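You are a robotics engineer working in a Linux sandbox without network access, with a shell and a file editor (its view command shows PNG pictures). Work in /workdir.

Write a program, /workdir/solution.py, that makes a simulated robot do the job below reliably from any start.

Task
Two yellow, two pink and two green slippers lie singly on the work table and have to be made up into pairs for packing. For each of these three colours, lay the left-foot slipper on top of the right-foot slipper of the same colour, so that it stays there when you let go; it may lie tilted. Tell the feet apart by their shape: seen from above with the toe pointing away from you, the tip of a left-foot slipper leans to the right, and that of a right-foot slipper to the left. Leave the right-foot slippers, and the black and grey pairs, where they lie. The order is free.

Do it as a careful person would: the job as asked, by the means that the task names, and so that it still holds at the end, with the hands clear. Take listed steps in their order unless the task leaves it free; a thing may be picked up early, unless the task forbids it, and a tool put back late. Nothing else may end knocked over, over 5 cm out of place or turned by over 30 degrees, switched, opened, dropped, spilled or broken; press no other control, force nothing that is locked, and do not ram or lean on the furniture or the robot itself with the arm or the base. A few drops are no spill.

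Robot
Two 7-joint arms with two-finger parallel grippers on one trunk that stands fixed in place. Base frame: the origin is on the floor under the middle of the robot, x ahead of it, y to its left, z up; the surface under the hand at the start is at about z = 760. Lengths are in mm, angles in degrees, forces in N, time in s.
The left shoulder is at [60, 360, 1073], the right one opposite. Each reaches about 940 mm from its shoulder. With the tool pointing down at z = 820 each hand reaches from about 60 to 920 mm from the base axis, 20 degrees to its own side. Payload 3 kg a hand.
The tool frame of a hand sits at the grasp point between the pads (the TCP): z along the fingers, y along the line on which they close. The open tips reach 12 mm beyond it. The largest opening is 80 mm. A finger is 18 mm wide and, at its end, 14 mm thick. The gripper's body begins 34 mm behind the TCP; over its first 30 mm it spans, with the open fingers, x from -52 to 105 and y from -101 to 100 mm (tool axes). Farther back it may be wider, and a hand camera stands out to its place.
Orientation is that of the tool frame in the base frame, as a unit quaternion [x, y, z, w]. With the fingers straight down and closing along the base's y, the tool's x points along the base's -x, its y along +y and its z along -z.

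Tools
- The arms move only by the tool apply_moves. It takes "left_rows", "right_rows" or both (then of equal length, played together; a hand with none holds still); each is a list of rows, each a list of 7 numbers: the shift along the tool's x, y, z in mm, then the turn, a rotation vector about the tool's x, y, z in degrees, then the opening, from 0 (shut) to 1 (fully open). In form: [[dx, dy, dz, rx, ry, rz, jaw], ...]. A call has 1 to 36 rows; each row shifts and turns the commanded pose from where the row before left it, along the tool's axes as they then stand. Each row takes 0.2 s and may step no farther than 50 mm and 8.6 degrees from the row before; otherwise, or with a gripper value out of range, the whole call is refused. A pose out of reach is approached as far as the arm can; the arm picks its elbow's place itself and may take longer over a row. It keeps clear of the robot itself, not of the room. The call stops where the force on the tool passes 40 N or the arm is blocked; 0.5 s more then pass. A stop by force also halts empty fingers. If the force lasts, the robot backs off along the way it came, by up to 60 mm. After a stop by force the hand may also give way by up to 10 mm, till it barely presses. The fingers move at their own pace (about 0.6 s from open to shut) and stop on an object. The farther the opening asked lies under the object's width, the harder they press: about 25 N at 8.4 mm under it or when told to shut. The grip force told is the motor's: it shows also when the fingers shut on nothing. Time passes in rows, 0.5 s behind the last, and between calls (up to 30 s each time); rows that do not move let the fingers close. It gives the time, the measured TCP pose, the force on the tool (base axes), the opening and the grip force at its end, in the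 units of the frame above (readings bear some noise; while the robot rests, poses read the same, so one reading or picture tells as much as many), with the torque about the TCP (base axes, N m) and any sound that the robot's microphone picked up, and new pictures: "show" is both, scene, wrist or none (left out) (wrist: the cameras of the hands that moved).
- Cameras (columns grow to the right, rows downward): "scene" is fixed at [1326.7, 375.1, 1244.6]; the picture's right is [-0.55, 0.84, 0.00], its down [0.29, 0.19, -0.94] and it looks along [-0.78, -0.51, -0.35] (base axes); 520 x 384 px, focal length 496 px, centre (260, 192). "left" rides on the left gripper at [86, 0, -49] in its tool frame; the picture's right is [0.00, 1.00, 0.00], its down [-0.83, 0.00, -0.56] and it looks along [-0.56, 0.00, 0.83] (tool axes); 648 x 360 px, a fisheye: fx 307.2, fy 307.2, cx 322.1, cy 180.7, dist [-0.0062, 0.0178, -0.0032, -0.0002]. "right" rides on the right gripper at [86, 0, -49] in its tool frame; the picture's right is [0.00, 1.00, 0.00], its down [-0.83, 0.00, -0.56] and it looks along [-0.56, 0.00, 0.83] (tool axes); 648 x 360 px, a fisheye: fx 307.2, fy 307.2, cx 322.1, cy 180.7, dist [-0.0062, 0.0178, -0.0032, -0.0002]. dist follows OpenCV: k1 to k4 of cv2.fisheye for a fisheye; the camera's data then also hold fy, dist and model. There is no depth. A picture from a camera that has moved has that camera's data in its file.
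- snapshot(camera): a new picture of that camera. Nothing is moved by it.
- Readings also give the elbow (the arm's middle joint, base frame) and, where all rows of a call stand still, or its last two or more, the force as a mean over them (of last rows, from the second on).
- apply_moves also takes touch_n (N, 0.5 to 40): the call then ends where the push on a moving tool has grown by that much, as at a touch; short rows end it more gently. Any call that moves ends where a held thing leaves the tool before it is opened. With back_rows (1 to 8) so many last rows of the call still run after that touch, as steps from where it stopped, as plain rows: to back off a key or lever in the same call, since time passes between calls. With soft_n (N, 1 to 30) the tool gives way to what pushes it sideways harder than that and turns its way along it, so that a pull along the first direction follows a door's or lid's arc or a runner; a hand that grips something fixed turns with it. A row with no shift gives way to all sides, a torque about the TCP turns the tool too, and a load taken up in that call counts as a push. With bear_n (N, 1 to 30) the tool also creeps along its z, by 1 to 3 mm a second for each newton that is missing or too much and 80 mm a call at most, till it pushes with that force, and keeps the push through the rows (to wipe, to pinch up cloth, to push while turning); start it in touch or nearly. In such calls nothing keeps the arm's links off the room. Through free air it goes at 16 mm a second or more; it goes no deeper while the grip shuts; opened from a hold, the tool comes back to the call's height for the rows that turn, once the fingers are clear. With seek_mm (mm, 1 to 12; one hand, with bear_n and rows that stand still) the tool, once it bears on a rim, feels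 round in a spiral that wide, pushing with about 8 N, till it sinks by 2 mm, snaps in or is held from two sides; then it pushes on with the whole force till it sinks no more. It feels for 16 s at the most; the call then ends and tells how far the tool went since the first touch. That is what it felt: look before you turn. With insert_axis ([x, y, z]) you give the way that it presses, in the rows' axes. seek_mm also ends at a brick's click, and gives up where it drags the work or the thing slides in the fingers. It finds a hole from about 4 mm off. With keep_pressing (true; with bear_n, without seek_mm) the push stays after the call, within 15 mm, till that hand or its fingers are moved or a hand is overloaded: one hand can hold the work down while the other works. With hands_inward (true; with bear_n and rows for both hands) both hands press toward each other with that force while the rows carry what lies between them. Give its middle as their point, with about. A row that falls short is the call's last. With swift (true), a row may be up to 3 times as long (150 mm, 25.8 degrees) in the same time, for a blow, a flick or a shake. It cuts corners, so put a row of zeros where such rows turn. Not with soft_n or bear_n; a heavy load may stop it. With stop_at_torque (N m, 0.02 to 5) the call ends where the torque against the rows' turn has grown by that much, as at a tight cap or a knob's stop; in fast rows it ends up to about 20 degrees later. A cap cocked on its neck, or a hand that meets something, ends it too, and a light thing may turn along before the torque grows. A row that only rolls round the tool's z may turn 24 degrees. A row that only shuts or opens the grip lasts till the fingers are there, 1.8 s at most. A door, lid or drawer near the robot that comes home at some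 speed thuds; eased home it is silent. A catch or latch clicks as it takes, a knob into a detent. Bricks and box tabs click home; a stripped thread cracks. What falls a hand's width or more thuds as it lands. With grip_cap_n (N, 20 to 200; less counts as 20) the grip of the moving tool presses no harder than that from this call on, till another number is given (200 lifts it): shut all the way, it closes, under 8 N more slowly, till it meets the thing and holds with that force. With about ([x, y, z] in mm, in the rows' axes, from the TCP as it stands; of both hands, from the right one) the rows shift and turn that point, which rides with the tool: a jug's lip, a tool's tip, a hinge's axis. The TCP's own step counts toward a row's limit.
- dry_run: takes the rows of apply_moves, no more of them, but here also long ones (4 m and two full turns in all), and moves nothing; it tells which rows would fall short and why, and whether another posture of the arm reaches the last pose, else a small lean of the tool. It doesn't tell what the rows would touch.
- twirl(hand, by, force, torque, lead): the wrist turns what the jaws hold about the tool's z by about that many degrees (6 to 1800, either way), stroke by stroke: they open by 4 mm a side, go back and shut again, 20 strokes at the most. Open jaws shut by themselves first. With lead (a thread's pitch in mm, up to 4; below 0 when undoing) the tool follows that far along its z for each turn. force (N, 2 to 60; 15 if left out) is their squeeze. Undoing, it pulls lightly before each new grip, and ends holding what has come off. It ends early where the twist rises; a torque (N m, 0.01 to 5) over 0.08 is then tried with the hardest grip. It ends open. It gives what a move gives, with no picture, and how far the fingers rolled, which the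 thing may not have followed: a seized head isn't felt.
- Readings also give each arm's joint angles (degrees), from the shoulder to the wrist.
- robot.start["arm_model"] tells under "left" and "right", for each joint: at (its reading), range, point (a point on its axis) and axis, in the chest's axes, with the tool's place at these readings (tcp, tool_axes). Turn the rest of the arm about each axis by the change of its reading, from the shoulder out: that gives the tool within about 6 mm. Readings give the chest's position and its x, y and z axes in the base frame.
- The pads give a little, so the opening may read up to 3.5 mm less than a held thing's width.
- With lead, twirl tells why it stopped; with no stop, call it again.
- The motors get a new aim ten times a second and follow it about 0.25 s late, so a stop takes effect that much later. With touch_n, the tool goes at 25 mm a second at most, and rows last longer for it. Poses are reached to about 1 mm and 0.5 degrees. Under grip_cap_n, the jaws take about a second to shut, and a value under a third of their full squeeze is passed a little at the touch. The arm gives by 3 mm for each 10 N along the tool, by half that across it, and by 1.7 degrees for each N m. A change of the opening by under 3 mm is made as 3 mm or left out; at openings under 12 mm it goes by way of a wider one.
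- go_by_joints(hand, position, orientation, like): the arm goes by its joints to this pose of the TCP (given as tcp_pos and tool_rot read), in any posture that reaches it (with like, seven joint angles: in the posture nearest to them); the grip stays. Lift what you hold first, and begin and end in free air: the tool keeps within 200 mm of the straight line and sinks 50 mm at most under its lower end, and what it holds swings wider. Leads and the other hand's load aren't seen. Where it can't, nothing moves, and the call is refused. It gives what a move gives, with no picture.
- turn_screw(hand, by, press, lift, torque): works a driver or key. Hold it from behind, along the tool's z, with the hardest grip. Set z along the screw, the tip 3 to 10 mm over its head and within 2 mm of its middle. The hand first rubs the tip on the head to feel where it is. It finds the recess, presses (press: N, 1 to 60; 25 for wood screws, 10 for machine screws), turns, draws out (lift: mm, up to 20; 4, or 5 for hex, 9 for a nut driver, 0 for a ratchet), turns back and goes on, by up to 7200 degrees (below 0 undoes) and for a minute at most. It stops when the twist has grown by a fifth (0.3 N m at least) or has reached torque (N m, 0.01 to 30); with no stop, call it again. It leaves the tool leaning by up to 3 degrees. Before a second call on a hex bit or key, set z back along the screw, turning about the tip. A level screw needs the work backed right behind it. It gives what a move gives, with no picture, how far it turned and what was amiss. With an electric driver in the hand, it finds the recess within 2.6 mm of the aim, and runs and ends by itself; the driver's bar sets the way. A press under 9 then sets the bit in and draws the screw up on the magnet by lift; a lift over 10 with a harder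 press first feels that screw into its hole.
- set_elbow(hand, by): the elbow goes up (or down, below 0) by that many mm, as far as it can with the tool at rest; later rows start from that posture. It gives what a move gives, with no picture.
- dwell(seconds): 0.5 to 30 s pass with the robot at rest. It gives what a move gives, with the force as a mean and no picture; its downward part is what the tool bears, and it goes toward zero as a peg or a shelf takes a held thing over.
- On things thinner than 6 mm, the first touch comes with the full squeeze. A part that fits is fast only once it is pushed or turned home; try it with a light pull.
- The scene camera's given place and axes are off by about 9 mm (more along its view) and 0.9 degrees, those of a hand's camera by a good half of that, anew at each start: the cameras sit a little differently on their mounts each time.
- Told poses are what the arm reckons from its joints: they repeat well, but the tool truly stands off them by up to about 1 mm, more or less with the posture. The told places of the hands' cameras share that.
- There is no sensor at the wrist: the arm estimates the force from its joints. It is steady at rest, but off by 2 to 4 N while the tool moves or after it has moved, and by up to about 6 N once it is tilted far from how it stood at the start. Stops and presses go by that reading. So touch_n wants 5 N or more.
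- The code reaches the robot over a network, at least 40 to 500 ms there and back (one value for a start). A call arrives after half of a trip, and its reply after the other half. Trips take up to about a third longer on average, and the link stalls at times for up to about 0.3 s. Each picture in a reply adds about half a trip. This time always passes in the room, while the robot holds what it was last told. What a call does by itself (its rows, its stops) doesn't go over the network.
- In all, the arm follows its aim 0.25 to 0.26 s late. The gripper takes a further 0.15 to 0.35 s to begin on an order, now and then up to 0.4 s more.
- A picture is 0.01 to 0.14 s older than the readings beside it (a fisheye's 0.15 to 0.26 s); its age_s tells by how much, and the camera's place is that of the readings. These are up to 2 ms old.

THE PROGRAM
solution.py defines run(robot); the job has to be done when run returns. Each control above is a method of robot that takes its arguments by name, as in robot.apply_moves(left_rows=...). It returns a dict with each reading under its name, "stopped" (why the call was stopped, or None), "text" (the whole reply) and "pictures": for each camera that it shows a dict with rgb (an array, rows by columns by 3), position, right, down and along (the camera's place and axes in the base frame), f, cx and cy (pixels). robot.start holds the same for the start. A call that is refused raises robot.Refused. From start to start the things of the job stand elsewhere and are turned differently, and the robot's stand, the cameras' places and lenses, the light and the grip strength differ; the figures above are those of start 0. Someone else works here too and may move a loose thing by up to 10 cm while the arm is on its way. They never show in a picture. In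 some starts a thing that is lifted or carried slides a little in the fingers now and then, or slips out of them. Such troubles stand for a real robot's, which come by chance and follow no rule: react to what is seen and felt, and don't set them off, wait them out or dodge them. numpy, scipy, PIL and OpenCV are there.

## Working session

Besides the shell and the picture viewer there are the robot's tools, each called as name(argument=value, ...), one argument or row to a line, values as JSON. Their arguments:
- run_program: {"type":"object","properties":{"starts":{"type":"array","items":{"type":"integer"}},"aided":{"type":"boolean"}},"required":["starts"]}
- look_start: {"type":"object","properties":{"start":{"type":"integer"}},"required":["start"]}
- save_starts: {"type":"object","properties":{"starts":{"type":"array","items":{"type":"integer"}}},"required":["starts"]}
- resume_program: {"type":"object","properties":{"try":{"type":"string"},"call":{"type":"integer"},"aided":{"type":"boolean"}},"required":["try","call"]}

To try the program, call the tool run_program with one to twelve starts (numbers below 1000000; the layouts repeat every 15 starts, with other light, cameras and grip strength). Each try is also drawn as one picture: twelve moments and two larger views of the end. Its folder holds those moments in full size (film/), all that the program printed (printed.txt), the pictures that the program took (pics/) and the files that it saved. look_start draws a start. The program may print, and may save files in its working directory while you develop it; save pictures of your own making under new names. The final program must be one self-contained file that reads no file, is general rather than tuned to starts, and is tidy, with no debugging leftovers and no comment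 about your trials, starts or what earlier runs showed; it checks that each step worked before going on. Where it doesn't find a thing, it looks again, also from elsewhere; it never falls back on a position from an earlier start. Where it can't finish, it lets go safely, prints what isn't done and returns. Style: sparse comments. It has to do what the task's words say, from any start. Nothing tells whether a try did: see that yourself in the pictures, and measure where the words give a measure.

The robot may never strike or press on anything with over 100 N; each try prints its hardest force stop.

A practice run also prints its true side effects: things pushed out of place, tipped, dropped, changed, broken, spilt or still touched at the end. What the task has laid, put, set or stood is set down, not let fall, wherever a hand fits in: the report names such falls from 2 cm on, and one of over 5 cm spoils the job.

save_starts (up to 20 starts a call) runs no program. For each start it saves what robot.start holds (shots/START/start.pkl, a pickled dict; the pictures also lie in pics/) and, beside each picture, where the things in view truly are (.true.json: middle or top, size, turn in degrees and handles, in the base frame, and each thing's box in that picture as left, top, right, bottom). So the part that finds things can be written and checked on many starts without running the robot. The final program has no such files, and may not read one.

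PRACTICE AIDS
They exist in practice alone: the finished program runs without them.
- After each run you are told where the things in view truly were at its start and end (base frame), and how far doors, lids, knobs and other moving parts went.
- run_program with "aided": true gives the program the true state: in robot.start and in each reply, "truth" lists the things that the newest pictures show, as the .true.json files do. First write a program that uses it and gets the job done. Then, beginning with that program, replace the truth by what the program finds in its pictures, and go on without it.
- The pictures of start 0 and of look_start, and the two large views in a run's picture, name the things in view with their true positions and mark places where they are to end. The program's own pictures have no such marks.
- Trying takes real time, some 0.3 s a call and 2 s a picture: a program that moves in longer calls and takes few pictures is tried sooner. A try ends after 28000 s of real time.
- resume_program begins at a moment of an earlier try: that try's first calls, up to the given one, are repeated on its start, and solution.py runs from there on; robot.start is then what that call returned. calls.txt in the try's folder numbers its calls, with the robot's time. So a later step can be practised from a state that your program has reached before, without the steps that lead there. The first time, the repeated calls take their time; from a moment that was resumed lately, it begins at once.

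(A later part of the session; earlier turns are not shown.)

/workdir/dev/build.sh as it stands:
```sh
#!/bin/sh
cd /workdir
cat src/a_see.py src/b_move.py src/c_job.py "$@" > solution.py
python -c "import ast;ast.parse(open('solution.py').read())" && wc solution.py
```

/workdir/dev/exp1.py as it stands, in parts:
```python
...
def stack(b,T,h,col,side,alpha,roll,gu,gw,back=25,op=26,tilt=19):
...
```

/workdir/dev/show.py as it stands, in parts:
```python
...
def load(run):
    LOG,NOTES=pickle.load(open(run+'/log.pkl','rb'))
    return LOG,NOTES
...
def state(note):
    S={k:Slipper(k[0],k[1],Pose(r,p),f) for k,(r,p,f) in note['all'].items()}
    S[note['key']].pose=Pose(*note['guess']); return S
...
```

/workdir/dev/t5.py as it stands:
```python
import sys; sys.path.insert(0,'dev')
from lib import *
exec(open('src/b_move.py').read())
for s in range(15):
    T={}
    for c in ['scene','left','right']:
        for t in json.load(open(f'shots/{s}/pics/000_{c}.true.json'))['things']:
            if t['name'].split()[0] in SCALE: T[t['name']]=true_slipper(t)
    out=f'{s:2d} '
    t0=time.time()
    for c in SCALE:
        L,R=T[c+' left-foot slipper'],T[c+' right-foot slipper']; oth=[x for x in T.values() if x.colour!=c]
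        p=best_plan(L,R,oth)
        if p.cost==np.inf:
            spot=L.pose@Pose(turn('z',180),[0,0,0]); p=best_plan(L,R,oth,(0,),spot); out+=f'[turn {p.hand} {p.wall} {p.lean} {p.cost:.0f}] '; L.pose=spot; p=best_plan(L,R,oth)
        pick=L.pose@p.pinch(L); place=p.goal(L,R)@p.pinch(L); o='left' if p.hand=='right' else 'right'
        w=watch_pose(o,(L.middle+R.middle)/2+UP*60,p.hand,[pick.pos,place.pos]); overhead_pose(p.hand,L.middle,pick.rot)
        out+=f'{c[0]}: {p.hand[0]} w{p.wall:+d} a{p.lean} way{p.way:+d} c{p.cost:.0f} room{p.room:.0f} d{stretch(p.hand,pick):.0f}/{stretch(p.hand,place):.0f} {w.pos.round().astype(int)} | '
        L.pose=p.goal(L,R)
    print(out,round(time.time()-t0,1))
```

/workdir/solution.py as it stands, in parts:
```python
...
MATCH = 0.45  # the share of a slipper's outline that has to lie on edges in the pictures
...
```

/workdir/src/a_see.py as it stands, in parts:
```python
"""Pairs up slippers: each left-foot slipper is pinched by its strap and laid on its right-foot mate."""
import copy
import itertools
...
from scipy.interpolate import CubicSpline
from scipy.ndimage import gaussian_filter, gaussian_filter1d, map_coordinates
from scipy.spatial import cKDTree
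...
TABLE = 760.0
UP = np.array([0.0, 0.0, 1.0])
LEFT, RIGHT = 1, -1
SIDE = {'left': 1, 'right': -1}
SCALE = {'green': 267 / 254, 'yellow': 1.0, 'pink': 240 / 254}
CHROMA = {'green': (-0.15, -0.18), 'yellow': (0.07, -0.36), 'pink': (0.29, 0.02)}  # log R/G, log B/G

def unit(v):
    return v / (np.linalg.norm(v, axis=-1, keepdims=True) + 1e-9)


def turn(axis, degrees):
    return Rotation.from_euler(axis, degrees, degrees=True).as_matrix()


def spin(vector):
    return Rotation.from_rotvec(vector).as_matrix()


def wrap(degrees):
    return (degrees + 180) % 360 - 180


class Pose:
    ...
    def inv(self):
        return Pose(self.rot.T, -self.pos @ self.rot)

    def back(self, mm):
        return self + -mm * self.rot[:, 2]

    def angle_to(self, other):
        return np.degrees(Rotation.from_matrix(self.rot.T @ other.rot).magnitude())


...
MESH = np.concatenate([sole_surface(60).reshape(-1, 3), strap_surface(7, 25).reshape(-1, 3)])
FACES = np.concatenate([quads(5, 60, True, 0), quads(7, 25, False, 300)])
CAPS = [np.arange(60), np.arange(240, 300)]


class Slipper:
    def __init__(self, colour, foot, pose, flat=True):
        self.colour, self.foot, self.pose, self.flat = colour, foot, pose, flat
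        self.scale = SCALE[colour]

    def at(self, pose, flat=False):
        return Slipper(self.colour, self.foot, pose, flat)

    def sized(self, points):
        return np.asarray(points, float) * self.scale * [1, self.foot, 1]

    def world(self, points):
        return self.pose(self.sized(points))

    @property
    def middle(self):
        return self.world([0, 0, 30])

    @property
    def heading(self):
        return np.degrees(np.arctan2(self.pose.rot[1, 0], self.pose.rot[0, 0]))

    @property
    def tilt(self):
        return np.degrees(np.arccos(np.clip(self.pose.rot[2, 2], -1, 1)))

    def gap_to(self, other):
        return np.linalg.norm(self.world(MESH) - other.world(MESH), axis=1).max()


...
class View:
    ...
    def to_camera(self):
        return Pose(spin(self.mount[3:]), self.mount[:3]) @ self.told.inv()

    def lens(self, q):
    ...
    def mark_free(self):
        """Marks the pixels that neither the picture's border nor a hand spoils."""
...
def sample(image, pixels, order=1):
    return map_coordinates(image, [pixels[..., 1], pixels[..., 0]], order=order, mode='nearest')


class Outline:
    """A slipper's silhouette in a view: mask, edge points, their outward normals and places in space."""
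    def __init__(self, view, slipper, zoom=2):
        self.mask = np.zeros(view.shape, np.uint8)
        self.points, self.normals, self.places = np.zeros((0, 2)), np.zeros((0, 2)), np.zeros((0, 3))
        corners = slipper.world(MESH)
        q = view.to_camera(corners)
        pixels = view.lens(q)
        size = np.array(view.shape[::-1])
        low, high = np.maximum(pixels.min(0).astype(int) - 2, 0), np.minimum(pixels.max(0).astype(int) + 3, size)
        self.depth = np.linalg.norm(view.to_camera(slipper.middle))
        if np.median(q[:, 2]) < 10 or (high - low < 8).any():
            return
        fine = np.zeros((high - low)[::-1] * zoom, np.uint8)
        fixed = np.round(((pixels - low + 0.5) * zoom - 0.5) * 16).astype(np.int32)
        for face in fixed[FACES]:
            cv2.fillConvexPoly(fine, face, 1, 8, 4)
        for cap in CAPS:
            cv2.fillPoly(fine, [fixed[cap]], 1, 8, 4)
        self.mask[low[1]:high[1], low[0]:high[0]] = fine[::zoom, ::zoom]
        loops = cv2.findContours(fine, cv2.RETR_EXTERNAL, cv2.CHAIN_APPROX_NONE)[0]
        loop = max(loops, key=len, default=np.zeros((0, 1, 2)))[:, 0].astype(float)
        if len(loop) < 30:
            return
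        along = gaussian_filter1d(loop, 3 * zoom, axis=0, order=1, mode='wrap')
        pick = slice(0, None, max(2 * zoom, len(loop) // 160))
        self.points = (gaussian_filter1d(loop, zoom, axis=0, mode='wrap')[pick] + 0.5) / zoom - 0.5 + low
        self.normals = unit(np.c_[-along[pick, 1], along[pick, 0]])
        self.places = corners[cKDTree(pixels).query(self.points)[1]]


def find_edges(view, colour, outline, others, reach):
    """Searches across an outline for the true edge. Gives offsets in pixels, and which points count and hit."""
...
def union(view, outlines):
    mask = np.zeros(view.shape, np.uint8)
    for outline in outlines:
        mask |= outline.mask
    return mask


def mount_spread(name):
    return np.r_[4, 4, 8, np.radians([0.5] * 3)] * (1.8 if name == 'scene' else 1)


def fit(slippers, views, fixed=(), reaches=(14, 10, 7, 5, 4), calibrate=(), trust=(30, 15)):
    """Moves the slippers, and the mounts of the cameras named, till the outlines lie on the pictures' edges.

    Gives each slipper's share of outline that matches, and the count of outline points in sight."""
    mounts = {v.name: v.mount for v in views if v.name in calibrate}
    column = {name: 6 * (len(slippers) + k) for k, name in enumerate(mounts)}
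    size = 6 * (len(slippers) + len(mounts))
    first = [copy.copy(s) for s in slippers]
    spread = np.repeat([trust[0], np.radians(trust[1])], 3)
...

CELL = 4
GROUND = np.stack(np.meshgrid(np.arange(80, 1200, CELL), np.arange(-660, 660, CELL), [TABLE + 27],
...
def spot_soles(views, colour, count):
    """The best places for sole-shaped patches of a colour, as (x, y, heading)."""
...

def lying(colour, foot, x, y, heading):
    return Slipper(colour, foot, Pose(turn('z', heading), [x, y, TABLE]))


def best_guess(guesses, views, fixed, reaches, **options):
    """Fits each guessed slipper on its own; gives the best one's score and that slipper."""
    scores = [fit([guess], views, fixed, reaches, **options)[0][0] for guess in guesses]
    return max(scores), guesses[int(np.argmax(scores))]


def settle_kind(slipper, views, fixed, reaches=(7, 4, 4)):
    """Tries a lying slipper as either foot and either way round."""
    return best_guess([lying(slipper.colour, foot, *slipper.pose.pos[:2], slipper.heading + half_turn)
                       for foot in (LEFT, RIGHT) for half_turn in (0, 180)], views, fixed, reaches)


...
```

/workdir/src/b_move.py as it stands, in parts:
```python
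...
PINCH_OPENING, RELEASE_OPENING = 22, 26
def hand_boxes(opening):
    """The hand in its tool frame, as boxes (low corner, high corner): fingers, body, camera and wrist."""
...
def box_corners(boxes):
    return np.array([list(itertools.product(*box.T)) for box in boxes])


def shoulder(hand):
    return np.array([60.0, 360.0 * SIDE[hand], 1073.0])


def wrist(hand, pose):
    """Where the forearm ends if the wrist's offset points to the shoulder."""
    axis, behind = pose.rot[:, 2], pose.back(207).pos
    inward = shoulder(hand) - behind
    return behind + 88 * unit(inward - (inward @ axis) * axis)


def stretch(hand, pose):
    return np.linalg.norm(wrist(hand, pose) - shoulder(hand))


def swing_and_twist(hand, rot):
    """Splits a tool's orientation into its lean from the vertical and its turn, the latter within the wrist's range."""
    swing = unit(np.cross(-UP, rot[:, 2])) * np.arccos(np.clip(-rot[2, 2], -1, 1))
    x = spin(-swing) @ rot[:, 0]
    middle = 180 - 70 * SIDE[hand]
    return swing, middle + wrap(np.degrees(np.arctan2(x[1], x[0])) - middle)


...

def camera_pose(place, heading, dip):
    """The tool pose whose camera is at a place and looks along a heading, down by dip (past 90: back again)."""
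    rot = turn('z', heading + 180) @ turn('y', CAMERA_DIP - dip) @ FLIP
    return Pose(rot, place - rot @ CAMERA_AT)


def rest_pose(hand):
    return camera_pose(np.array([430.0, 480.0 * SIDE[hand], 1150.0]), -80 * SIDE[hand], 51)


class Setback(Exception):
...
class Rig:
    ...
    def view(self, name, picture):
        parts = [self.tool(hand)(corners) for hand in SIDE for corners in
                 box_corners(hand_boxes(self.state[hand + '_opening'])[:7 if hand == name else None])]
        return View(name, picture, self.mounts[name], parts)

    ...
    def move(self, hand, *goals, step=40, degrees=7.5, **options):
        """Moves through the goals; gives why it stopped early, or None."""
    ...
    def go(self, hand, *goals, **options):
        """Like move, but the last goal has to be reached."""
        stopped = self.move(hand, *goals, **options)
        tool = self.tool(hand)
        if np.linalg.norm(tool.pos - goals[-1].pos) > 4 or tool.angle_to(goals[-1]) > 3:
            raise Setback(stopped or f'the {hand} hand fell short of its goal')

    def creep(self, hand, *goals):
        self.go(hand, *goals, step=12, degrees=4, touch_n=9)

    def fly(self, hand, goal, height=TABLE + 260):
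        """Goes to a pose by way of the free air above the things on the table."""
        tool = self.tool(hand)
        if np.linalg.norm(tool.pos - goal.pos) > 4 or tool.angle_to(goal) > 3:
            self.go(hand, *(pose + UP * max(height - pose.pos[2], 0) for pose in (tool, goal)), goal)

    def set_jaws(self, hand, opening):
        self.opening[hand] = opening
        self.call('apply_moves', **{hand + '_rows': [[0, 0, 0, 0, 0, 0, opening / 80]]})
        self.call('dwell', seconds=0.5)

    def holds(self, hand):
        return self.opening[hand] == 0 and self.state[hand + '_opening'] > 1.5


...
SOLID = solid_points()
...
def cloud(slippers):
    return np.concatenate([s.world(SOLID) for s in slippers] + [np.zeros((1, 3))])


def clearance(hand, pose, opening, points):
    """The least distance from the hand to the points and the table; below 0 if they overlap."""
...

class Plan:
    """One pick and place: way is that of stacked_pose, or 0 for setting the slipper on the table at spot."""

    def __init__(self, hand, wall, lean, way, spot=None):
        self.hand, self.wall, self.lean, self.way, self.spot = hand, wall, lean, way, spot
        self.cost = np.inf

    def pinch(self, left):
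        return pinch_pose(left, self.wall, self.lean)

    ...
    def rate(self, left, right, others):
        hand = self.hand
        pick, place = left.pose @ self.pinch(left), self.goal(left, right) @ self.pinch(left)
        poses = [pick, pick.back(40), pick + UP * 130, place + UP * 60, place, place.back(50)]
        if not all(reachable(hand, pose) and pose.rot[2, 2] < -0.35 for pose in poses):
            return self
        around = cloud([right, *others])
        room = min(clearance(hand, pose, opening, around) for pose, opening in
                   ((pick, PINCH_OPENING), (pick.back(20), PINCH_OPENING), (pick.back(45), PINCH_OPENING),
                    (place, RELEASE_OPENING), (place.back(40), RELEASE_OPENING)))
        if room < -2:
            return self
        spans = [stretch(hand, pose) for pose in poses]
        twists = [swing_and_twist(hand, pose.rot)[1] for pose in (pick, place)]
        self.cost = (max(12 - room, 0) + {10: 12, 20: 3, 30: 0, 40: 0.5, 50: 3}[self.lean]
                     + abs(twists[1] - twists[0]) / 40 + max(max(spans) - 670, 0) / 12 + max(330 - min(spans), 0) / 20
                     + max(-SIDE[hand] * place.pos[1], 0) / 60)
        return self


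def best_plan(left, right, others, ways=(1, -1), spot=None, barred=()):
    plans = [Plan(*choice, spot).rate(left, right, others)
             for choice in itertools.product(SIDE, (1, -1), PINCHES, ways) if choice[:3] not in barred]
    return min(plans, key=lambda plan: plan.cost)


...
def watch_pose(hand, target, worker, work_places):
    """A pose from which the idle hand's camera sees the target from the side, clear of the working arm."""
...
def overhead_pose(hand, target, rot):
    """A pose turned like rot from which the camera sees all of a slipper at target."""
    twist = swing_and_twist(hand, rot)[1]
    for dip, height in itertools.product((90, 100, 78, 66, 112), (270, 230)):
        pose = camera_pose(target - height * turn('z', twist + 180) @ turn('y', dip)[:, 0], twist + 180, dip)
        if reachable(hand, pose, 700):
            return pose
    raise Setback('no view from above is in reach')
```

```bash
cd /workdir && python - <<'EOF'
p='src/a_see.py'; s=open(p).read()
def rep(a,b):
    global s
    assert s.count(a)==1,(s.count(a),a)
    s=s.replace(a,b)
rep("from scipy.ndimage import gaussian_filter, gaussian_filter1d, map_coordinates","from scipy.ndimage import gaussian_filter, gaussian_filter1d, label, map_coordinates")
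rep('''CAPS = [np.arange(60), np.arange(240, 300)]
''','''CAPS = [np.arange(60), np.arange(240, 300)]
SQUASH = 0.3  # the share of its width that the foam loses in a grip
''')
rep('''        self.scale = SCALE[colour]

''','''        self.scale = SCALE[colour]
        self.jaws, self.squash = None, SQUASH

''')
rep('''        return self.pose(self.sized(points))

''','''        return self.pose(self.sized(points))

    @property
    def pinch_axis(self):
        return self.jaws.rot[:, 1] if self.jaws else np.zeros(3)

    def toward_jaws(self, places):
        return np.outer(((self.jaws or self.pose).pos - places) @ self.pinch_axis, self.pinch_axis)

    def as_seen(self, places):
        return places + self.squash * self.toward_jaws(places)

''')
rep("        q = view.to_camera(corners)\n        pixels = view.lens(q)","        q = view.to_camera(slipper.as_seen(corners))\n        pixels = view.lens(q)")
a=s.index("def fit("); b=s.index("CELL = 4")
s=s[:a]+'''def pose_prior(slipper, start, trust):
    """The way back to what is known beforehand of a slipper's shift, turn and squash, and how firmly it is known."""
    error = np.r_[start.middle - slipper.middle, Rotation.from_matrix(start.pose.rot @ slipper.pose.rot.T).as_rotvec(),
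                  SQUASH - slipper.squash]
    spread = np.r_[np.repeat([trust[0], np.radians(trust[1])], 3), 0.01]
    if slipper.flat:
        error[2], spread[2] = TABLE - slipper.pose.pos[2], 0.4
        error[3:5], spread[3:5] = np.cross(slipper.pose.rot[:, 2], UP)[:2], 0.002
    return error, spread


def fit(slippers, views, fixed=(), reaches=(14, 10, 7, 5, 4), calibrate=(), trust=(30, 15)):
    """Moves the slippers, and the mounts of the cameras named, till the outlines lie on the pictures' edges.

    Gives each slipper's share of outline that matches, and the count of outline points in sight."""
    mounts = {v.name: v.mount for v in views if v.name in calibrate}
    column = {name: 7 * len(slippers) + 6 * k for k, name in enumerate(mounts)}
    size = 7 * len(slippers) + 6 * len(mounts)
    first = [copy.copy(s) for s in slippers]
    still = None
    for reach in reaches:
        if still is None or mounts:
            still = [union(v, [Outline(v, s, 1) for s in fixed]) for v in views]
        normal, pull = np.zeros((size, size)), np.zeros(size)
        matched, seen = np.zeros(len(slippers)), np.zeros(len(slippers))
        for view, covered in zip(views, still):
            outlines = [Outline(view, s, 2 if reach < 6 else 1) for s in slippers]
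            camera = view.to_camera
            for k, (slipper, outline) in enumerate(zip(slippers, outlines)):
                if not len(outline.points):
                    continue
                others = covered | union(view, outlines[:k] + outlines[k + 1:])
                per_mm = view.picture['f'] / outline.depth
                offsets, counts, hits = find_edges(view, slipper.colour, outline, others,
                                                   int(max(3, reach * min(per_mm, 2.5))))
                noise = np.hypot(0.5, 0.5 * per_mm)
                seen[k] += counts.sum()
                matched[k] += np.exp(-0.5 * (offsets[hits] / (1.5 * noise)) ** 2).sum()
                offsets, places = offsets[hits], outline.places[hits]
                q = camera(slipper.as_seen(places))
                slope = np.stack([((view.lens(q + e) - view.lens(q)) * outline.normals[hits]).sum(1)
                                  for e in 0.1 * np.eye(3)], 1) / 0.1
                outward = slope @ camera.rot
                push = outward - slipper.squash * np.outer(outward @ slipper.pinch_axis, slipper.pinch_axis)
                rows = np.zeros((len(q), size))
                rows[:, 7 * k:7 * k + 7] = np.c_[push, np.cross(places - slipper.middle, push),
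                                                 (outward * slipper.toward_jaws(places)).sum(1)]
                if view.name in mounts:
                    rows[:, column[view.name]:column[view.name] + 6] = np.c_[slope, np.cross(q, slope)]
                weights = 0.15 / noise ** 2 / (1 + (offsets / (noise * reach / 2.5)) ** 2) ** 2
                normal += rows.T @ (rows * weights[:, None])
                pull += rows.T @ (offsets * weights)
        priors = [pose_prior(slipper, start, trust) for slipper, start in zip(slippers, first)]
        priors += [(-mount, mount_spread(name)) for name, mount in mounts.items()]
        errors, spreads = (np.concatenate(part) for part in zip(*priors))
        step = np.linalg.solve(normal + np.diag(spreads ** -2.0), pull + errors / spreads ** 2)
        for k, slipper in enumerate(slippers):
            change = step[7 * k:7 * k + 7]
            rot, middle = spin(change[3:6]), slipper.middle
            slipper.pose = Pose(rot, middle + change[:3] - rot @ middle) @ slipper.pose
            slipper.squash += change[6]
        for name, mount in mounts.items():
            mount += step[column[name]:column[name] + 6]
    return matched / np.maximum(seen, 30), seen


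'''+s[b:]
a=s.index("def settle_kind(")
s=s[:a]+'''def sort_feet(pair, views, fixed, reaches):
    """Decides which of two lying slippers is which foot, and where each one's toe is."""
    options = [[best_guess([lying(slipper.colour, foot, *slipper.pose.pos[:2], slipper.heading + half_turn)
                            for half_turn in (0, 180)], views, [*fixed, mate], reaches)
                for slipper, mate, foot in zip(pair, pair[::-1], feet)] for feet in ((LEFT, RIGHT), (RIGHT, LEFT))]
    return [slipper for _, slipper in max(options, key=lambda option: option[0][0] + option[1][0])]


def find_pairs(views):
    """Finds the pairs that lie singly on the table, and with them the offsets of the cameras."""
    near = [view for view in views if view.name in SIDE]
    pairs = {colour: [lying(colour, LEFT, *spot) for spot in spot_soles(near, colour, 2)] for colour in SCALE}
    pairs = {colour: pair for colour, pair in pairs.items() if len(pair) == 2}
    if not pairs:
        return {}
    for reaches in ((14, 9, 6, 4), (7, 4, 4)):
        for colour, pair in pairs.items():
            pairs[colour] = sort_feet(pair, near, [s for c in pairs if c != colour for s in pairs[c]], reaches)
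        found = sum(pairs.values(), [])
        fit(found, near, reaches=(9, 6, 4, 4), calibrate=SIDE)
        for view in views:
            view.mark_free()
    fit(found, views, reaches=(40, 30, 20, 12, 8, 5, 4), calibrate=['scene', *SIDE], trust=(1, 0.5))
    poor = {s.colour for s, share in zip(found, fit(found, near, reaches=(4,))[0]) if share < MATCH}
    return {(s.colour, s.foot): s for s in found if s.colour not in poor}


def stray_volume(colour, views, known):
    """The largest lump of space that shows this colour in all views and that no known slipper explains."""
    grid = np.stack(np.meshgrid(np.arange(150, 1150, 9.0), np.arange(-560, 560, 9.0),
                                TABLE + np.arange(8, 170, 9.0), indexing='ij'), -1)
    shown, judged, unexplained = np.zeros((3, *grid.shape[:3]))
    for view in views:
        pixels = view.pixels(grid)
        coloured, free = sample(view.maps[colour], pixels, 0) > 0.4, sample(view.free, pixels, 0) > 0
        covered = sample(cv2.dilate(union(view, [Outline(view, s, 1) for s in known]), np.ones((5, 5))), pixels, 0) > 0
        shown += free & coloured
        judged += free & (coloured | ~covered)
        unexplained += free & coloured & ~covered
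    lumps, count = label((shown >= 3) & (shown > 0.78 * judged) & (unexplained > 0))
    return grid[lumps == 1 + np.argmax(np.bincount(lumps.ravel())[1:])] if count else np.zeros((0, 3))


def tumbled_guesses(slipper, views, known):
    """Guesses for a slipper that may lie anywhere and any way up."""
    lump = stray_volume(slipper.colour, views, known)
    if len(lump) < 60:
        return []
    centre = lump.mean(0)
    axis = np.linalg.svd(lump - centre, full_matrices=False)[2][0]
    guesses = []
    for toe, roll in itertools.product((axis, -axis), range(0, 360, 40)):
        side = unit(np.cross(UP, toe))
        rot = np.array([toe, side, np.cross(toe, side)]).T @ turn('x', roll)
        guesses.append(slipper.at(Pose(rot, centre - rot @ [10, 0, 30])))
    return guesses


def nearby_guesses(slipper, views, known):
    """Guesses for a slipper that may have been pushed, or have slid in the fingers."""
    guesses = []
    changes = [Pose(np.eye(3), [shift, 0, 0]) for shift in (-50, -25, 25, 50)]
    if slipper.jaws:
        pivot = slipper.pose.inv() @ slipper.jaws
        changes = [pivot @ Pose(turn('y', angle), [0, 0, out]) @ pivot.inv()
                   for angle in (-30, -20, -10, 0, 10, 20, 30) for out in (0, 7)]
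    elif not slipper.flat:
        changes += [Pose(turn('x', roll), [0, -roll / 2, 0]) for roll in (-30, -15, 15, 30)]
    for change in changes:
        guesses.append(copy.copy(slipper))
        guesses[-1].pose = slipper.pose @ change
    if not slipper.jaws:
        guesses += [lying(slipper.colour, slipper.foot, x, y, heading + half_turn)
                    for x, y, heading in spot_soles(views, slipper.colour, 2) for half_turn in (0, 180)
                    if all(np.hypot(*(s.middle[:2] - [x, y])) > 60 for s in known if s.flat)]
    return guesses
'''
rep('''def lying(colour''','''def lying(colour''')
rep("SIDE = {'left': 1, 'right': -1}\n","SIDE = {'left': 1, 'right': -1}\nMATCH = 0.45  # the least share of a slipper's outline that has to lie on edges in the pictures\n")
open(p,'w').write(s)

p='src/b_move.py'; s=open(p).read()
rep('''        parts = [self.tool(hand)(corners) for hand in SIDE for corners in
                 box_corners(hand_boxes(self.state[hand + '_opening'])[:7 if hand == name else None])]
        return View''','''        parts = []
        for hand in SIDE:
            tool, boxes = self.tool(hand), hand_boxes(self.state[hand + '_opening'])
            parts += list(tool(box_corners(boxes[:7] if hand == name else boxes)))
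            if hand != name:
                forearm = np.linspace(wrist(hand, tool), self.state[hand + '_elbow'], 6)
                parts += list(box_corners(forearm[:, None] + [[-50], [50]]))
        return View''')
rep("step=12, degrees=4, touch_n=9)","step=12, degrees=4, touch_n=10)")
rep("""        poses = [pick, pick.back(40), pick + UP * 130, place + UP * 60, place, place.back(50)]
""","""        poses = [pick, pick.back(35), pick.back(35) + UP * 130, pick + UP * 60, place + UP * 60, place, place.back(45)]
""")
a=s.index("        around = cloud([right, *others])"); b=s.index("def best_plan(")
s=s[:a]+'''        around = cloud([right, *others])
        room = min(clearance(hand, pose, PINCH_OPENING, around)
                   for pose in [*poses, pick.back(18), pick.back(35) + UP * 60])
        if room < -2:
            return self
        spans = [stretch(hand, pose) for pose in poses]
        twists = [swing_and_twist(hand, pose.rot)[1] for pose in (pick, place)]
        self.cost = (max(12 - room, 0) + {10: 12, 20: 3, 30: 0, 40: 0.5, 50: 3}[self.lean]
                     + abs(twists[1] - twists[0]) / 40 + max(max(spans) - 670, 0) / 12 + max(330 - min(spans), 0) / 20
                     + max(-SIDE[hand] * place.pos[1], 0) / 60 + max(overhang(pick, [left, right, *others]) - 40, 0) / 4)
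        return self


'''+s[b:]
rep('''class Plan:''','''def overhang(pose, slippers):
    """How far the hand's body stands out from the known slippers, to where other things may lie."""
    corners = pose(box_corners(hand_boxes(0))[6])
    return cKDTree(cloud(slippers)[:, :2]).query(corners[:, :2])[0].max()


class Plan:''')
rep("(270, 230)","(330, 295)")
open(p,'w').write(s)
EOF
cat > src/c_job.py <<'EOF'


def between(start, end, count=16):
    change = Rotation.from_matrix(end.rot @ start.rot.T).as_rotvec()
    return [Pose(spin(share * change) @ start.rot, start.pos + share * (end.pos - start.pos))
            for share in np.linspace(0, 1, count)]


def headroom(load, path, obstacles):
    """How far a slipper that goes through these poses has to be raised to pass over the obstacles."""
    points = cloud(obstacles)
    tree, rise = cKDTree(points[:, :2]), -np.inf
    for pose in path:
        under = load.at(pose).world(SOLID[::3])
        gaps, near = tree.query(under[:, :2], 24)
        rise = max(rise, (np.where(gaps < 8, points[near, 2], TABLE) - under[:, 2:]).max())
    return rise


def route(load, goal, obstacles):
    """Poses that take a held slipper to the goal over everything in between, but no higher than need be."""
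    start = load.pose
    if np.linalg.norm((start.pos - goal.pos)[:2]) < 20 and start.angle_to(goal) < 15:
        return [goal]
    height = max(start.pos[2], goal.pos[2])
    start, end = (pose + UP * (height - pose.pos[2]) for pose in (start, goal))
    rise = max(headroom(load, between(start, end), obstacles) + 20, 0)
    if start.angle_to(end) > 55:
        rise = max(rise, TABLE + 135 - min(load.at(pose).world(MESH)[:, 2].min() for pose in (start, end)))
    return [start + UP * rise, end + UP * rise, goal]


def is_stacked(left, right):
    x, y, z = right.pose.inv()(left.middle)
    lowest = left.world(MESH)[:, 2].min() - TABLE
    askew = abs(wrap(2 * (left.heading - right.heading))) / 2
    return abs(x) < 55 and abs(y) < 22 and 70 < z < 125 and lowest > 8 and left.tilt < 35 and askew < 25


# The job

class Job:
    def __init__(self, robot):
        self.rig = Rig(robot)
        self.slippers, self.homes, self.lost = {}, {}, set()

    def pair(self, colour):
        return self.slippers[colour, LEFT], self.slippers[colour, RIGHT]

    def besides(self, *these):
        return [s for s in self.slippers.values() if s not in these]

    def known(self, colour):
        return (colour, LEFT) in self.slippers and colour not in self.lost

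    def done(self, colour):
        return self.known(colour) and is_stacked(*self.pair(colour))

    def sweeps(self):
        """Gives ever more pictures of the table, from above and from both sides."""
        rig, views = self.rig, []
        for aside in (150, 60, 260):
            for hand in SIDE:
                rig.fly(hand, rest_pose(hand))
            for hand, side in SIDE.items():
                for x, dip in ((480, 76), (740, 96)):
                    rig.fly(hand, camera_pose(np.array([x, side * aside, 1170.0]), 180, dip))
                    views += rig.look(hand)
                rig.fly(hand, rest_pose(hand))
            views += rig.look(*SIDE, 'scene')
            yield views

    def survey(self):
        for views in self.sweeps():
            self.slippers = find_pairs(views)
            if all(self.known(colour) for colour in SCALE):
                break
        self.homes = {s.colour: s.pose for s in self.slippers.values() if s.foot == LEFT}

    def review(self):
        """Looks at everything afresh."""
        for views in self.sweeps():
            missed = [s for s in self.slippers.values() if not self.track(s, views)]
            self.lost = {s.colour for s in missed if not self.track(s, views, tumbled=True)}
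            if not self.lost:
                break

    def track(self, slipper, views, tumbled=False):
        """Brings a slipper's pose up to date; tells whether it was found."""
        others, guess = self.besides(slipper), copy.copy(slipper)
        (share,), (seen,) = fit([guess], views, others, (16, 12, 9, 6, 4, 4), trust=(8, 6))
        if share < 0.68:
            guesses = nearby_guesses(slipper, views, others)
            if tumbled:
                guesses += tumbled_guesses(slipper, views, others)
            better, elsewhere = best_guess(guesses, views, others, (24, 16, 12, 8, 5, 4, 4))
            if better > share + 0.06:
                share, guess = better, elsewhere
        self.note(slipper, guess, share, seen, views)
        if share < MATCH:
            return False
        slipper.pose, slipper.squash = guess.pose, guess.squash
        slipper.flat = not guess.jaws and guess.tilt < 3 and abs(guess.pose.pos[2] - TABLE) < 5
        return True

    def note(self, *a):
        pass

    def check(self, colour, *cameras):
        """Looks at a pair; gives how far each of the two is from where it was thought to be."""
        views, pair = self.rig.look(*cameras), self.pair(colour)
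        before = [copy.copy(s) for s in pair]
        missed = [s for s in pair if not self.track(s, views)]
        if not all(self.track(s, views) for s in missed):
            raise Setback(f'a {colour} slipper is not where it was expected')
        return [now.gap_to(then) for now, then in zip(pair, before)]

    def choose(self, colour, barred):
        left, right = self.pair(colour)
        others = self.besides(left, right)
        plan = best_plan(left, right, others, barred=barred)
        if plan.cost < np.inf:
            return plan
        # No single grip does it: set the slipper down where and how the next grip can.
        options = []
        for half_turn, shift in itertools.product((0, 180), (0, 25, 50)):
            spot = self.homes[colour] @ Pose(turn('z', half_turn), [0, 0, 0]) + [-shift, 0, 0]
            if headroom(left, [spot], [right, *others]) < 2:
                plan = best_plan(left, right, others, (0,), spot, barred)
                options.append((plan.cost + best_plan(left.at(spot), right, others).cost, plan))
        cost, plan = min(options, key=lambda option: option[0], default=(np.inf, None))
        if cost == np.inf:
            raise Setback(f'no grip on the {colour} left-foot slipper is in reach')
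        return plan

    def pick(self, plan, left, idle):
        rig, hand = self.rig, plan.hand

        def grip():
            return left.pose @ plan.pinch(left)

        def look():
            if max(self.check(left.colour, hand, idle)) > 15:
                raise Setback(f'a {left.colour} slipper has been moved')

        rig.opening[hand] = PINCH_OPENING
        rig.fly(hand, overhead_pose(hand, left.middle, grip().rot))
        look()
        rig.fly(hand, grip().back(35) + UP * 130)
        for rise in (55, 0):
            rig.creep(hand, grip().back(35) + UP * rise)
            look()
        rig.creep(hand, grip().back(30))
        rig.move(hand, grip(), step=6, touch_n=8)
        if np.linalg.norm(rig.tool(hand).pos - grip().pos) > 6:
            raise Setback('the fingers met something before the strap')
        rig.set_jaws(hand, 0)
        if not rig.holds(hand):
            raise Setback('the fingers shut on nothing')
        left.jaws, left.flat = rig.tool(hand), False

    def carry(self, hand, left, goals, lower=False):
        """Moves the held slipper through the goals; with lower, only till it touches something."""
        rig = self.rig
        hold = left.pose.inv() @ rig.tool(hand)
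        try:
            if lower:
                rig.move(hand, *(goal @ hold for goal in goals), step=3, touch_n=5)
            else:
                rig.creep(hand, *(goal @ hold for goal in goals))
        finally:
            left.pose, left.jaws = rig.tool(hand) @ hold.inv(), rig.tool(hand)
        if not rig.holds(hand):
            raise Setback(f'the {left.colour} slipper slipped out')

    def place(self, plan, left, right, idle):
        hand, down = plan.hand, False
        self.carry(hand, left, [left.pose + UP * 50])
        for _ in range(10):
            self.check(left.colour, hand, idle, 'scene')
            goal = plan.goal(left, right)
            along, across, above = np.abs(goal.inv()(left.world([25, 0, 0])) - left.sized([25, 0, 0]))
            print('   off', along, across, above, left.squash)
            if down and along < 12 and across < 4 and above < 7:
                return
            hover = goal + UP * 16
            if down:
                self.carry(hand, left, [left.pose + UP * 20])
            down = not down and left.gap_to(left.at(hover)) < 8
            if down:
                self.carry(hand, left, [goal + UP * 10])
                self.carry(hand, left, [goal + UP * -7], lower=True)
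            else:
                self.carry(hand, left, route(left, hover, self.besides(left)))
        raise Setback(f'the {left.colour} slipper could not be lined up')

    def let_go(self, hand, left):
        """Opens the fingers and draws them out of the strap."""
        rig = self.rig
        left.jaws = None
        if rig.holds(hand):
            rig.set_jaws(hand, RELEASE_OPENING)
        tool = rig.tool(hand)
        if tool.pos[2] < TABLE + 230:
            rig.move(hand, tool.back(45), tool.back(45) + UP * 50, step=10, touch_n=12)

    def put_back(self, hand, left, origin):
        with contextlib.suppress(Setback):
            self.carry(hand, left, route(left, origin + UP * 20, self.besides(left)))
        with contextlib.suppress(Setback):
            if self.rig.holds(hand):
                drop = left.world(MESH)[:, 2].min() - TABLE + 10
                self.carry(hand, left, [left.pose + UP * -drop], lower=True)

    def transfer(self, colour, plan):
        rig, hand = self.rig, plan.hand
        left, right = self.pair(colour)
        idle, origin = 'left' if hand == 'right' else 'right', left.pose
        print(colour, hand, plan.wall, plan.lean, plan.way, round(plan.cost))
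        places = [(pose @ plan.pinch(left)).pos for pose in (left.pose, plan.goal(left, right))]
        rig.fly(hand, rest_pose(hand))
        rig.fly(idle, watch_pose(idle, (left.middle + right.middle) / 2 + UP * 60, hand, places))
        try:
            self.pick(plan, left, idle)
            self.place(plan, left, right, idle)
        except Setback:
            if rig.holds(hand):
                self.put_back(hand, left, origin)
            raise
        finally:
            self.let_go(hand, left)
        rig.fly(hand, overhead_pose(hand, left.middle, rig.tool(hand).rot))
        self.check(colour, hand, idle, 'scene')
        print('   stack', right.pose.inv()(left.middle), Rotation.from_matrix(right.pose.rot.T @ left.pose.rot).as_euler('ZYX', degrees=True))
        rig.fly(hand, rest_pose(hand))

    def work(self):
        self.survey()
        tries, reviewed = dict.fromkeys(SCALE, 0), True
        while True:
            colour = next((c for c in SCALE if self.known(c) and not self.done(c) and tries[c] < 6), None)
            if not colour and reviewed:
                return
            if colour:
                tries[colour] += 1
                reviewed = False
                try:
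                    self.transfer(colour, self.choose(colour, ()))
                    continue
                except Setback as setback:
                    print(setback)
            self.review()
            reviewed = True


def run(robot):
    job = Job(robot)
    try:
        job.work()
    except Setback as setback:
        print(setback)
    for colour in SCALE:
        print(f'{colour} pair:', 'done' if job.done(colour) else 'NOT done')
EOF
sed -i 's/^import copy$/import contextlib\nimport copy/' src/a_see.py
python dev/t5.py 2>&1 | tail -3; sed -i 's/ room{p.room:.0f}//' dev/t5.py; python dev/t5.py; dev/build.sh dev/tail.py
```

```text
    out+=f'{c[0]}: {p.hand[0]} w{p.wall:+d} a{p.lean} way{p.way:+d} c{p.cost:.0f} room{p.room:.0f} d{stretch(p.hand,pick):.0f}/{stretch(p.hand,place):.0f} {w.pos.round().astype(int)} | '
                                                                                       ^^^^^^
AttributeError: 'Plan' object has no attribute 'room'
 0 g: r w-1 a30 way+1 c0 d645/566 [ 749  253 1152] | y: l w+1 a30 way+1 c15 d492/505 [ 493 -421 1104] | p: r w-1 a30 way+1 c12 d499/342 [ 425  407 1126] |  0.7
 1 g: r w-1 a30 way+1 c0 d664/548 [ 774  307 1129] | y: r w+1 a30 way-1 c2 d415/297 [ 460  277 1198] | p: r w-1 a30 way+1 c1 d517/373 [ 420  442 1126] |  0.7
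 2 g: r w-1 a30 way+1 c0 d549/434 [ 702  177 1129] | y: l w+1 a30 way-1 c4 d482/607 [ 446 -391 1109] | p: r w-1 a30 way+1 c3 d429/286 [ 367  355 1126] |  0.7
 3 g: r w-1 a30 way-1 c1 d571/634 [ 765  153 1152] | y: r w+1 a30 way-1 c3 d320/283 [ 458  142 1198] | p: l w-1 a30 way+1 c11 d343/382 [ 389 -368 1173] |  0.6
 4 g: r w-1 a30 way-1 c0 d606/659 [ 760  251 1129] | y: l w+1 a30 way+1 c14 d424/431 [ 429 -383 1104] | p: r w-1 a30 way+1 c1 d524/381 [ 398  443 1126] |  0.6
 5 g: r w-1 a30 way+1 c0 d625/555 [ 737  214 1129] | y: l w+1 a30 way+1 c3 d459/512 [ 549 -412 1104] | p: r w-1 a30 way+1 c0 d529/386 [ 439  425 1126] |  0.7
 6 g: r w-1 a30 way-1 c0 d537/589 [ 734   89 1129] | y: l w+1 a30 way+1 c17 d530/551 [ 446 -391 1109] | p: l w-1 a30 way+1 c4 d338/379 [ 394 -374 1173] |  0.6
 7 [turn left 1 10 inf] g: r w-1 a50 way-1 c6 d700/702 [ 765  374 1152] | y: l w+1 a30 way+1 c13 d413/433 [ 517 -329 1104] | p: r w-1 a30 way+1 c2 d542/398 [ 550  442 1126] |  0.6
 8 g: r w-1 a30 way+1 c10 d589/430 [ 726  167 1129] | y: l w+1 a30 way+1 c16 d487/517 [ 543 -440 1104] | p: r w-1 a30 way+1 c3 d423/279 [ 366  348 1126] |  0.7
 9 g: r w-1 a30 way+1 c0 d591/603 [ 716   95 1152] | y: l w+1 a30 way+1 c17 d571/585 [ 446 -391 1109] | p: l w-1 a30 way+1 c2 d382/417 [ 450 -386 1173] |  0.6
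10 g: r w-1 a30 way+1 c0 d632/555 [ 779  268 1129] | y: r w+1 a30 way-1 c0 d384/344 [ 489  238 1198] | p: r w-1 a30 way+1 c0 d488/344 [ 411  409 1126] |  0.7
11 g: r w-1 a30 way-1 c0 d563/670 [ 732   98 1152] | y: l w+1 a30 way+1 c17 d560/577 [ 446 -391 1109] | p: l w-1 a30 way+1 c2 d368/407 [ 425 -391 1173] |  0.6
12 g: r w-1 a30 way+1 c0 d672/556 [ 776  323 1129] | y: l w+1 a30 way+1 c3 d452/541 [ 503 -421 1127] | p: r w-1 a30 way+1 c1 d525/381 [ 367  448 1126] |  0.8
13 g: r w-1 a30 way+1 c0 d671/540 [ 750  235 1129] | y: l w+1 a30 way+1 c2 d476/452 [ 473 -400 1104] | p: r w-1 a30 way+1 c1 d565/421 [ 482  441 1126] |  0.8
14 g: r w-1 a50 way-1 c12 d627/702 [ 780  242 1129] | y: l w+1 a30 way+1 c15 d526/555 [ 558 -446 1104] | p: r w-1 a30 way+1 c2 d461/321 [ 438  366 1126] |  0.6
 1073  5838 48119 solution.py
```

```bash
cd /workdir && python - <<'EOF'
def rep(a,b):
    global s
    assert s.count(a)==1,(s.count(a),a)
    s=s.replace(a,b)
p='src/b_move.py'; s=open(p).read()
rep("pick.back(35), pick.back(35) + UP * 130, pick + UP * 60,","pick.back(35), pick.back(35) + UP * 55, pick + UP * 60,")
rep("[*poses, pick.back(18), pick.back(35) + UP * 60]","[*poses, pick.back(18), pick.back(35) + UP * 110]")
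rep('''def camera_pose(''','''def drawn_in(hand, pose):
    """The pose, shifted toward the shoulder if the arm would be at full stretch."""
    inward = unit((shoulder(hand) - pose.pos) * [1, 1, 0])
    return pose + inward * max(stretch(hand, pose) - 700, 0)


def camera_pose(''')
rep('''            self.go(hand, *(pose + UP * max(height - pose.pos[2], 0) for pose in (tool, goal)), goal)''',
'''            self.go(hand, *(drawn_in(hand, pose + UP * max(height - pose.pos[2], 0)) for pose in (tool, goal)), goal)''')
open(p,'w').write(s)
p='src/c_job.py'; s=open(p).read()
rep("rig.fly(hand, grip().back(35) + UP * 130)","rig.fly(hand, drawn_in(hand, grip().back(35) + UP * 130))")
open(p,'w').write(s)
EOF
python dev/t5.py | grep -E '^ 7|^14'; dev/build.sh dev/tail.py
```

```text
 7 [turn left -1 10 34] g: r w-1 a50 way-1 c6 d700/702 [ 765  374 1152] | y: l w+1 a30 way+1 c13 d413/433 [ 517 -329 1104] | p: r w-1 a30 way+1 c2 d542/398 [ 550  442 1126] |  0.5
14 g: r w-1 a50 way-1 c12 d627/702 [ 780  242 1129] | y: l w+1 a30 way+1 c15 d526/555 [ 558 -446 1104] | p: r w-1 a30 way+1 c2 d461/321 [ 438  366 1126] |  0.6
 1079  5876 48384 solution.py
```

run_program(
  starts=[0,1],
  aided=true,
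)

```text
start 0: the program ran to its end; ended at 877 s after 426 calls; force stops 0; side effects: none; picture: runs/010_start0/film.png
truly, at the start (base frame, mm): yellow left-foot slipper middle [512.0, -94.0, 798.0], turned -86.0 degrees; yellow right-foot slipper middle [475.0, -198.0, 798.0], turned -90.0 degrees; pink left-foot slipper middle [440.0, 158.0, 796.0], turned -89.0 degrees; pink right-foot slipper middle [410.0, 42.0, 796.0], turned -86.0 degrees; green left-foot slipper middle [783.0, 4.0, 800.0], turned -89.0 degrees; green right-foot slipper middle [832.0, -167.0, 800.0], turned -94.0 degrees; loop tie middle [505.0, -398.0, 782.0]; loop tie middle [505.0, -399.0, 783.0]; loop tie middle [501.0, -404.0, 783.0]; loop tie middle [507.0, -391.0, 778.0]; loop tie middle [503.0, -386.0, 776.0]; loop tie middle [499.0, -408.0, 783.0]; loop tie middle [500.0, -410.0, 783.0]; loop tie middle [499.0, -414.0, 782.0]; loop tie middle [496.0, -418.0, 782.0]; clear plastic bag middle [513.0, -421.0, 777.0]
truly, at the end (base frame, mm): yellow left-foot slipper middle [442.0, -192.0, 860.0], turned -90.0 degrees; yellow right-foot slipper middle [475.0, -199.0, 798.0], turned -90.0 degrees; pink left-foot slipper middle [448.0, 151.0, 796.0], turned -97.0 degrees; pink right-foot slipper middle [411.0, 36.0, 796.0], turned -88.0 degrees; green left-foot slipper middle [803.0, -159.0, 867.0], turned -97.0 degrees; green right-foot slipper middle [833.0, -167.0, 800.0], turned -94.0 degrees; loop tie middle [499.0, -408.0, 783.0]; loop tie middle [501.0, -404.0, 783.0]; loop tie middle [500.0, -410.0, 783.0]; loop tie middle [505.0, -399.0, 783.0]; loop tie middle [499.0, -414.0, 782.0]; loop tie middle [496.0, -418.0, 782.0]; loop tie middle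 [505.0, -398.0, 782.0]; loop tie middle [507.0, -391.0, 778.0]; loop tie middle [503.0, -386.0, 776.0]; clear plastic bag middle [513.0, -421.0, 777.0]
per is not where it was expected
   t 763 v131 g+1 share 0.80 seen 480 moved 0.3 err [-1.1 -0.4 -0.8] yaw 0.8 tilt 19.3/19.0
   t 763 v131 g-1 share 0.85 seen 309 moved 0.5 err [-1.9 -0.9  0. ] yaw -0.6 tilt 0.0/0.0
   t 763 v131 y+1 share 0.86 seen 430 moved 0.6 err [-1.2 -0.1  1.1] yaw 1.2 tilt 19.4/19.0
   t 763 v131 y-1 share 0.88 seen 365 moved 0.5 err [-0.8 -1.4  0. ] yaw -0.6 tilt 0.0/0.0
   t 763 v131 p-1 share 0.74 seen 593 moved 2.8 err [-1.7 -2.2  0.1] yaw 0.1 tilt 0.0/0.0
   t 763 v131 p+1 share 0.73 seen 593 moved 5.5 err [-1.  -1.8 -0. ] yaw 0.1 tilt 1.4/0.0
pink right -1 30 1 13
   t 774 v138 p+1 share 0.65 seen 295 moved 2.1 err [-1.3 -0.6  0. ] yaw 0.2 tilt 0.0/0.0
   t 774 v138 p-1 share 0.61 seen 285 moved 1.9 err [-1.6 -1.6 -0.2] yaw 0.7 tilt 0.0/0.0
   t 784 v140 p+1 share 0.61 seen 255 moved 1.2 err [-2.4 -0.6 -0.2] yaw 0.2 tilt 0.0/0.0
   t 784 v140 p-1 share 0.58 seen 177 moved 1.5 err [-2.8 -1.3 -0.1] yaw 0.5 tilt 0.0/0.0
   t 791 v142 p+1 share 0.51 seen 223 moved 0.5 err [-2.7 -0.5 -0.5] yaw 0.1 tilt 0.0/0.0
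   t 791 v142 p-1 share 0.54 seen 137 moved 1.0 err [-3.3 -0.7 -0.2] yaw 0.4 tilt 0.0/0.0
   t 803 v144 p+1 share 0.73 seen 209 moved 9.4 err [-1.5 -1.8 -1.1] yaw 2.0 tilt 2.6/0.0
   t 803 v144 p-1 share 0.61 seen 181 moved 2.8 err [-2.6 -0.2 -0.2] yaw -0.2 tilt 0.0/0.0
   off 43.8789979820684 106.43537812422052 40.18890809265474 0.29541269140681176
   t 815 v147 p+1 share 0.72 seen 183 moved 2.6 err [-0.9 -1.9 -1.4] yaw 2.3 tilt 19.2/20.0
   t 815 v147 p-1 share 0.41 seen 206 moved 1.8 err [-2.5 -1.  -0.1] yaw -0.6 tilt 0.0/0.0
   t 815 v147 p-1 share 0.41 seen 206 moved 1.8 err [-2.5 -1.  -0.1] yaw -0.6 tilt 0.0/0.0
   t 830 stop: stopped in row 9 (right hand): the force on the tool changed by as much as was asked; the commanded pose now lies on the row's line, as far along as the tool got
a pink slipper is not where it was expected
   t 875 v150 g+1 share 0.79 seen 455 moved 0.6 err [-1.  -0.2 -0.9] yaw 0.8 tilt 19.4/19.0
   t 875 v150 g-1 share 0.86 seen 306 moved 0.2 err [-1.9 -1.1  0. ] yaw -0.5 tilt 0.0/0.0
   t 875 v150 y+1 share 0.86 seen 428 moved 0.4 err [-0.9 -0.2  0.8] yaw 1.1 tilt 19.4/19.0
   t 875 v150 y-1 share 0.86 seen 360 moved 0.4 err [-0.8 -1.5 -0.1] yaw -0.7 tilt 0.0/0.0
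   t 875 v150 p-1 share 0.73 seen 587 moved 2.3 err [-1.4 -1.8 -0.1] yaw -0.3 tilt 0.0/0.0
   t 875 v150 p+1 share 0.70 seen 599 moved 4.5 err [-0.6 -2.  -0.3] yaw 0.5 tilt 1.1/0.0
green pair: done
yellow pair: done
pink pair: NOT done

start 1: the program ran to its end; ended at 334 s after 168 calls; force stops 0; side effects: none; picture: runs/010_start1/film.png
truly, at the start (base frame, mm): yellow left-foot slipper middle [506.0, -48.0, 798.0], turned -82.0 degrees; yellow right-foot slipper middle [415.0, -206.0, 798.0], turned 86.0 degrees; pink left-foot slipper middle [414.0, 198.0, 796.0], turned -85.0 degrees; pink right-foot slipper middle [426.0, 72.0, 796.0], turned -85.0 degrees; green left-foot slipper middle [768.0, 71.0, 800.0], turned -85.0 degrees; green right-foot slipper middle [781.0, -70.0, 800.0], turned -85.0 degrees; loop tie middle [523.0, -351.0, 782.0]; loop tie middle [523.0, -352.0, 783.0]; loop tie middle [524.0, -344.0, 778.0]; loop tie middle [521.0, -340.0, 776.0]; loop tie middle [519.0, -357.0, 783.0]; loop tie middle [518.0, -362.0, 783.0]; loop tie middle [519.0, -364.0, 783.0]; loop tie middle [519.0, -368.0, 782.0]; loop tie middle [516.0, -372.0, 782.0]; clear plastic bag middle [533.0, -374.0, 777.0]
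truly, at the end (base frame, mm): yellow left-foot slipper middle [434.0, -205.0, 865.0], turned -94.0 degrees; yellow right-foot slipper middle [415.0, -206.0, 798.0], turned 86.0 degrees; pink left-foot slipper middle [399.0, 76.0, 856.0], turned -87.0 degrees; pink right-foot slipper middle [427.0, 72.0, 796.0], turned -85.0 degrees; green left-foot slipper middle [752.0, -67.0, 867.0], turned -88.0 degrees; green right-foot slipper middle [783.0, -69.0, 800.0], turned -84.0 degrees; loop tie middle [516.0, -372.0, 782.0]; loop tie middle [518.0, -362.0, 783.0]; loop tie middle [519.0, -364.0, 783.0]; loop tie middle [519.0, -368.0, 782.0]; loop tie middle [519.0, -357.0, 783.0]; loop tie middle [523.0, -352.0, 783.0]; loop tie middle [523.0, -351.0, 782.0]; clear plastic bag middle [533.0, -374.0, 777.0]; loop tie middle [524.0, -344.0, 778.0]; black left-foot slipper middle [614.0, 407.0, 832.0], turned 11.0 degrees
0.2 tilt 19.2/20.0
   t 206 v40 y-1 share 0.84 seen 153 moved 1.4 err [-0.7  2.   0.1] yaw 0.1 tilt 0.0/0.0
   stack [-16.3  -0.1  97.9] [179.8  19.   -2.7]
pink right -1 30 1 1
   t 222 v43 p+1 share 0.89 seen 303 moved 1.3 err [ 0.2 -0.2  0.3] yaw 0.7 tilt 0.0/0.0
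   t 222 v43 p-1 share 0.86 seen 298 moved 1.5 err [0.  0.  0.1] yaw 0.1 tilt 0.0/0.0
   t 231 v45 p+1 share 0.87 seen 258 moved 1.1 err [-0.8 -0.4  0.1] yaw 0.7 tilt 0.0/0.0
   t 231 v45 p-1 share 0.66 seen 176 moved 1.2 err [-1.1 -0.2 -0. ] yaw 0.1 tilt 0.0/0.0
   t 239 v47 p+1 share 0.80 seen 216 moved 0.5 err [-0.6 -0.5 -0.2] yaw 0.8 tilt 0.0/0.0
   t 239 v47 p-1 share 0.54 seen 147 moved 1.4 err [-1.5 -0.  -0.1] yaw -0.4 tilt 0.0/0.0
   t 252 v49 p+1 share 0.83 seen 234 moved 10.0 err [-1.5 -0.6 -1.4] yaw 2.2 tilt 1.1/0.0
   t 252 v49 p-1 share 0.65 seen 167 moved 0.2 err [-1.4 -0.1 -0.1] yaw -0.4 tilt 0.0/0.0
   off 6.327846399022945 121.78399374180586 25.06694530491552 0.33178354841263324
   t 266 v52 p+1 share 0.85 seen 197 moved 2.0 err [-0.9 -0.5 -1.5] yaw 1.1 tilt 18.8/19.0
   t 266 v52 p-1 share 0.77 seen 232 moved 2.4 err [ 0.8  0.5 -0.1] yaw -0.5 tilt 0.0/0.0
   off 3.062696295720997 0.4069387934088766 15.521006680970686 0.33120806069271364
   t 272 stop: stopped in row 6 (right hand): the force on the tool changed by as much as was asked; the commanded pose now lies on the row's line, as far along as the tool got
   t 273 v55 p+1 share 0.89 seen 150 moved 1.1 err [-0.4 -1.  -1.3] yaw 2.1 tilt 19.7/19.0
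   t 273 v55 p-1 share 0.83 seen 176 moved 0.4 err [-0.3  0.6 -0.1] yaw -0.3 tilt 0.0/0.0
   off 1.4300513164231745 0.3629541286907312 3.399356609752658 0.3275212869177225
   t 288 v58 p+1 share 0.94 seen 255 moved 5.8 err [-0.6  0.2 -0.4] yaw 0.4 tilt 19.5/19.0
   t 288 v58 p-1 share 0.82 seen 154 moved 0.4 err [-0.7  0.6 -0.1] yaw -0.3 tilt 0.0/0.0
   stack [-25.    5.7  88.5] [ -1.2 -19.5  -1.2]
   t 331 v61 g+1 share 0.84 seen 314 moved 1.3 err [-0.8  0.2 -1. ] yaw 0.3 tilt 19.5/19.0
   t 331 v61 g-1 share 0.90 seen 323 moved 1.6 err [ 0.3 -0.6 -0.1] yaw -1.0 tilt 0.0/0.0
   t 331 v61 y+1 share 0.81 seen 362 moved 2.6 err [ 0.  -0.5  0.6] yaw -0.2 tilt 19.6/20.0
   t 331 v61 y-1 share 0.79 seen 327 moved 2.1 err [ 0.3  0.6 -0.6] yaw -0.1 tilt 0.0/0.0
   t 331 v61 p-1 share 0.77 seen 391 moved 2.2 err [-0.4 -0.6 -0.7] yaw 0.1 tilt 0.0/0.0
   t 331 v61 p+1 share 0.92 seen 436 moved 1.2 err [-0.4 -0.7 -0.8] yaw 0.5 tilt 19.5/19.0
green pair: done
yellow pair: done
pink pair: done
```

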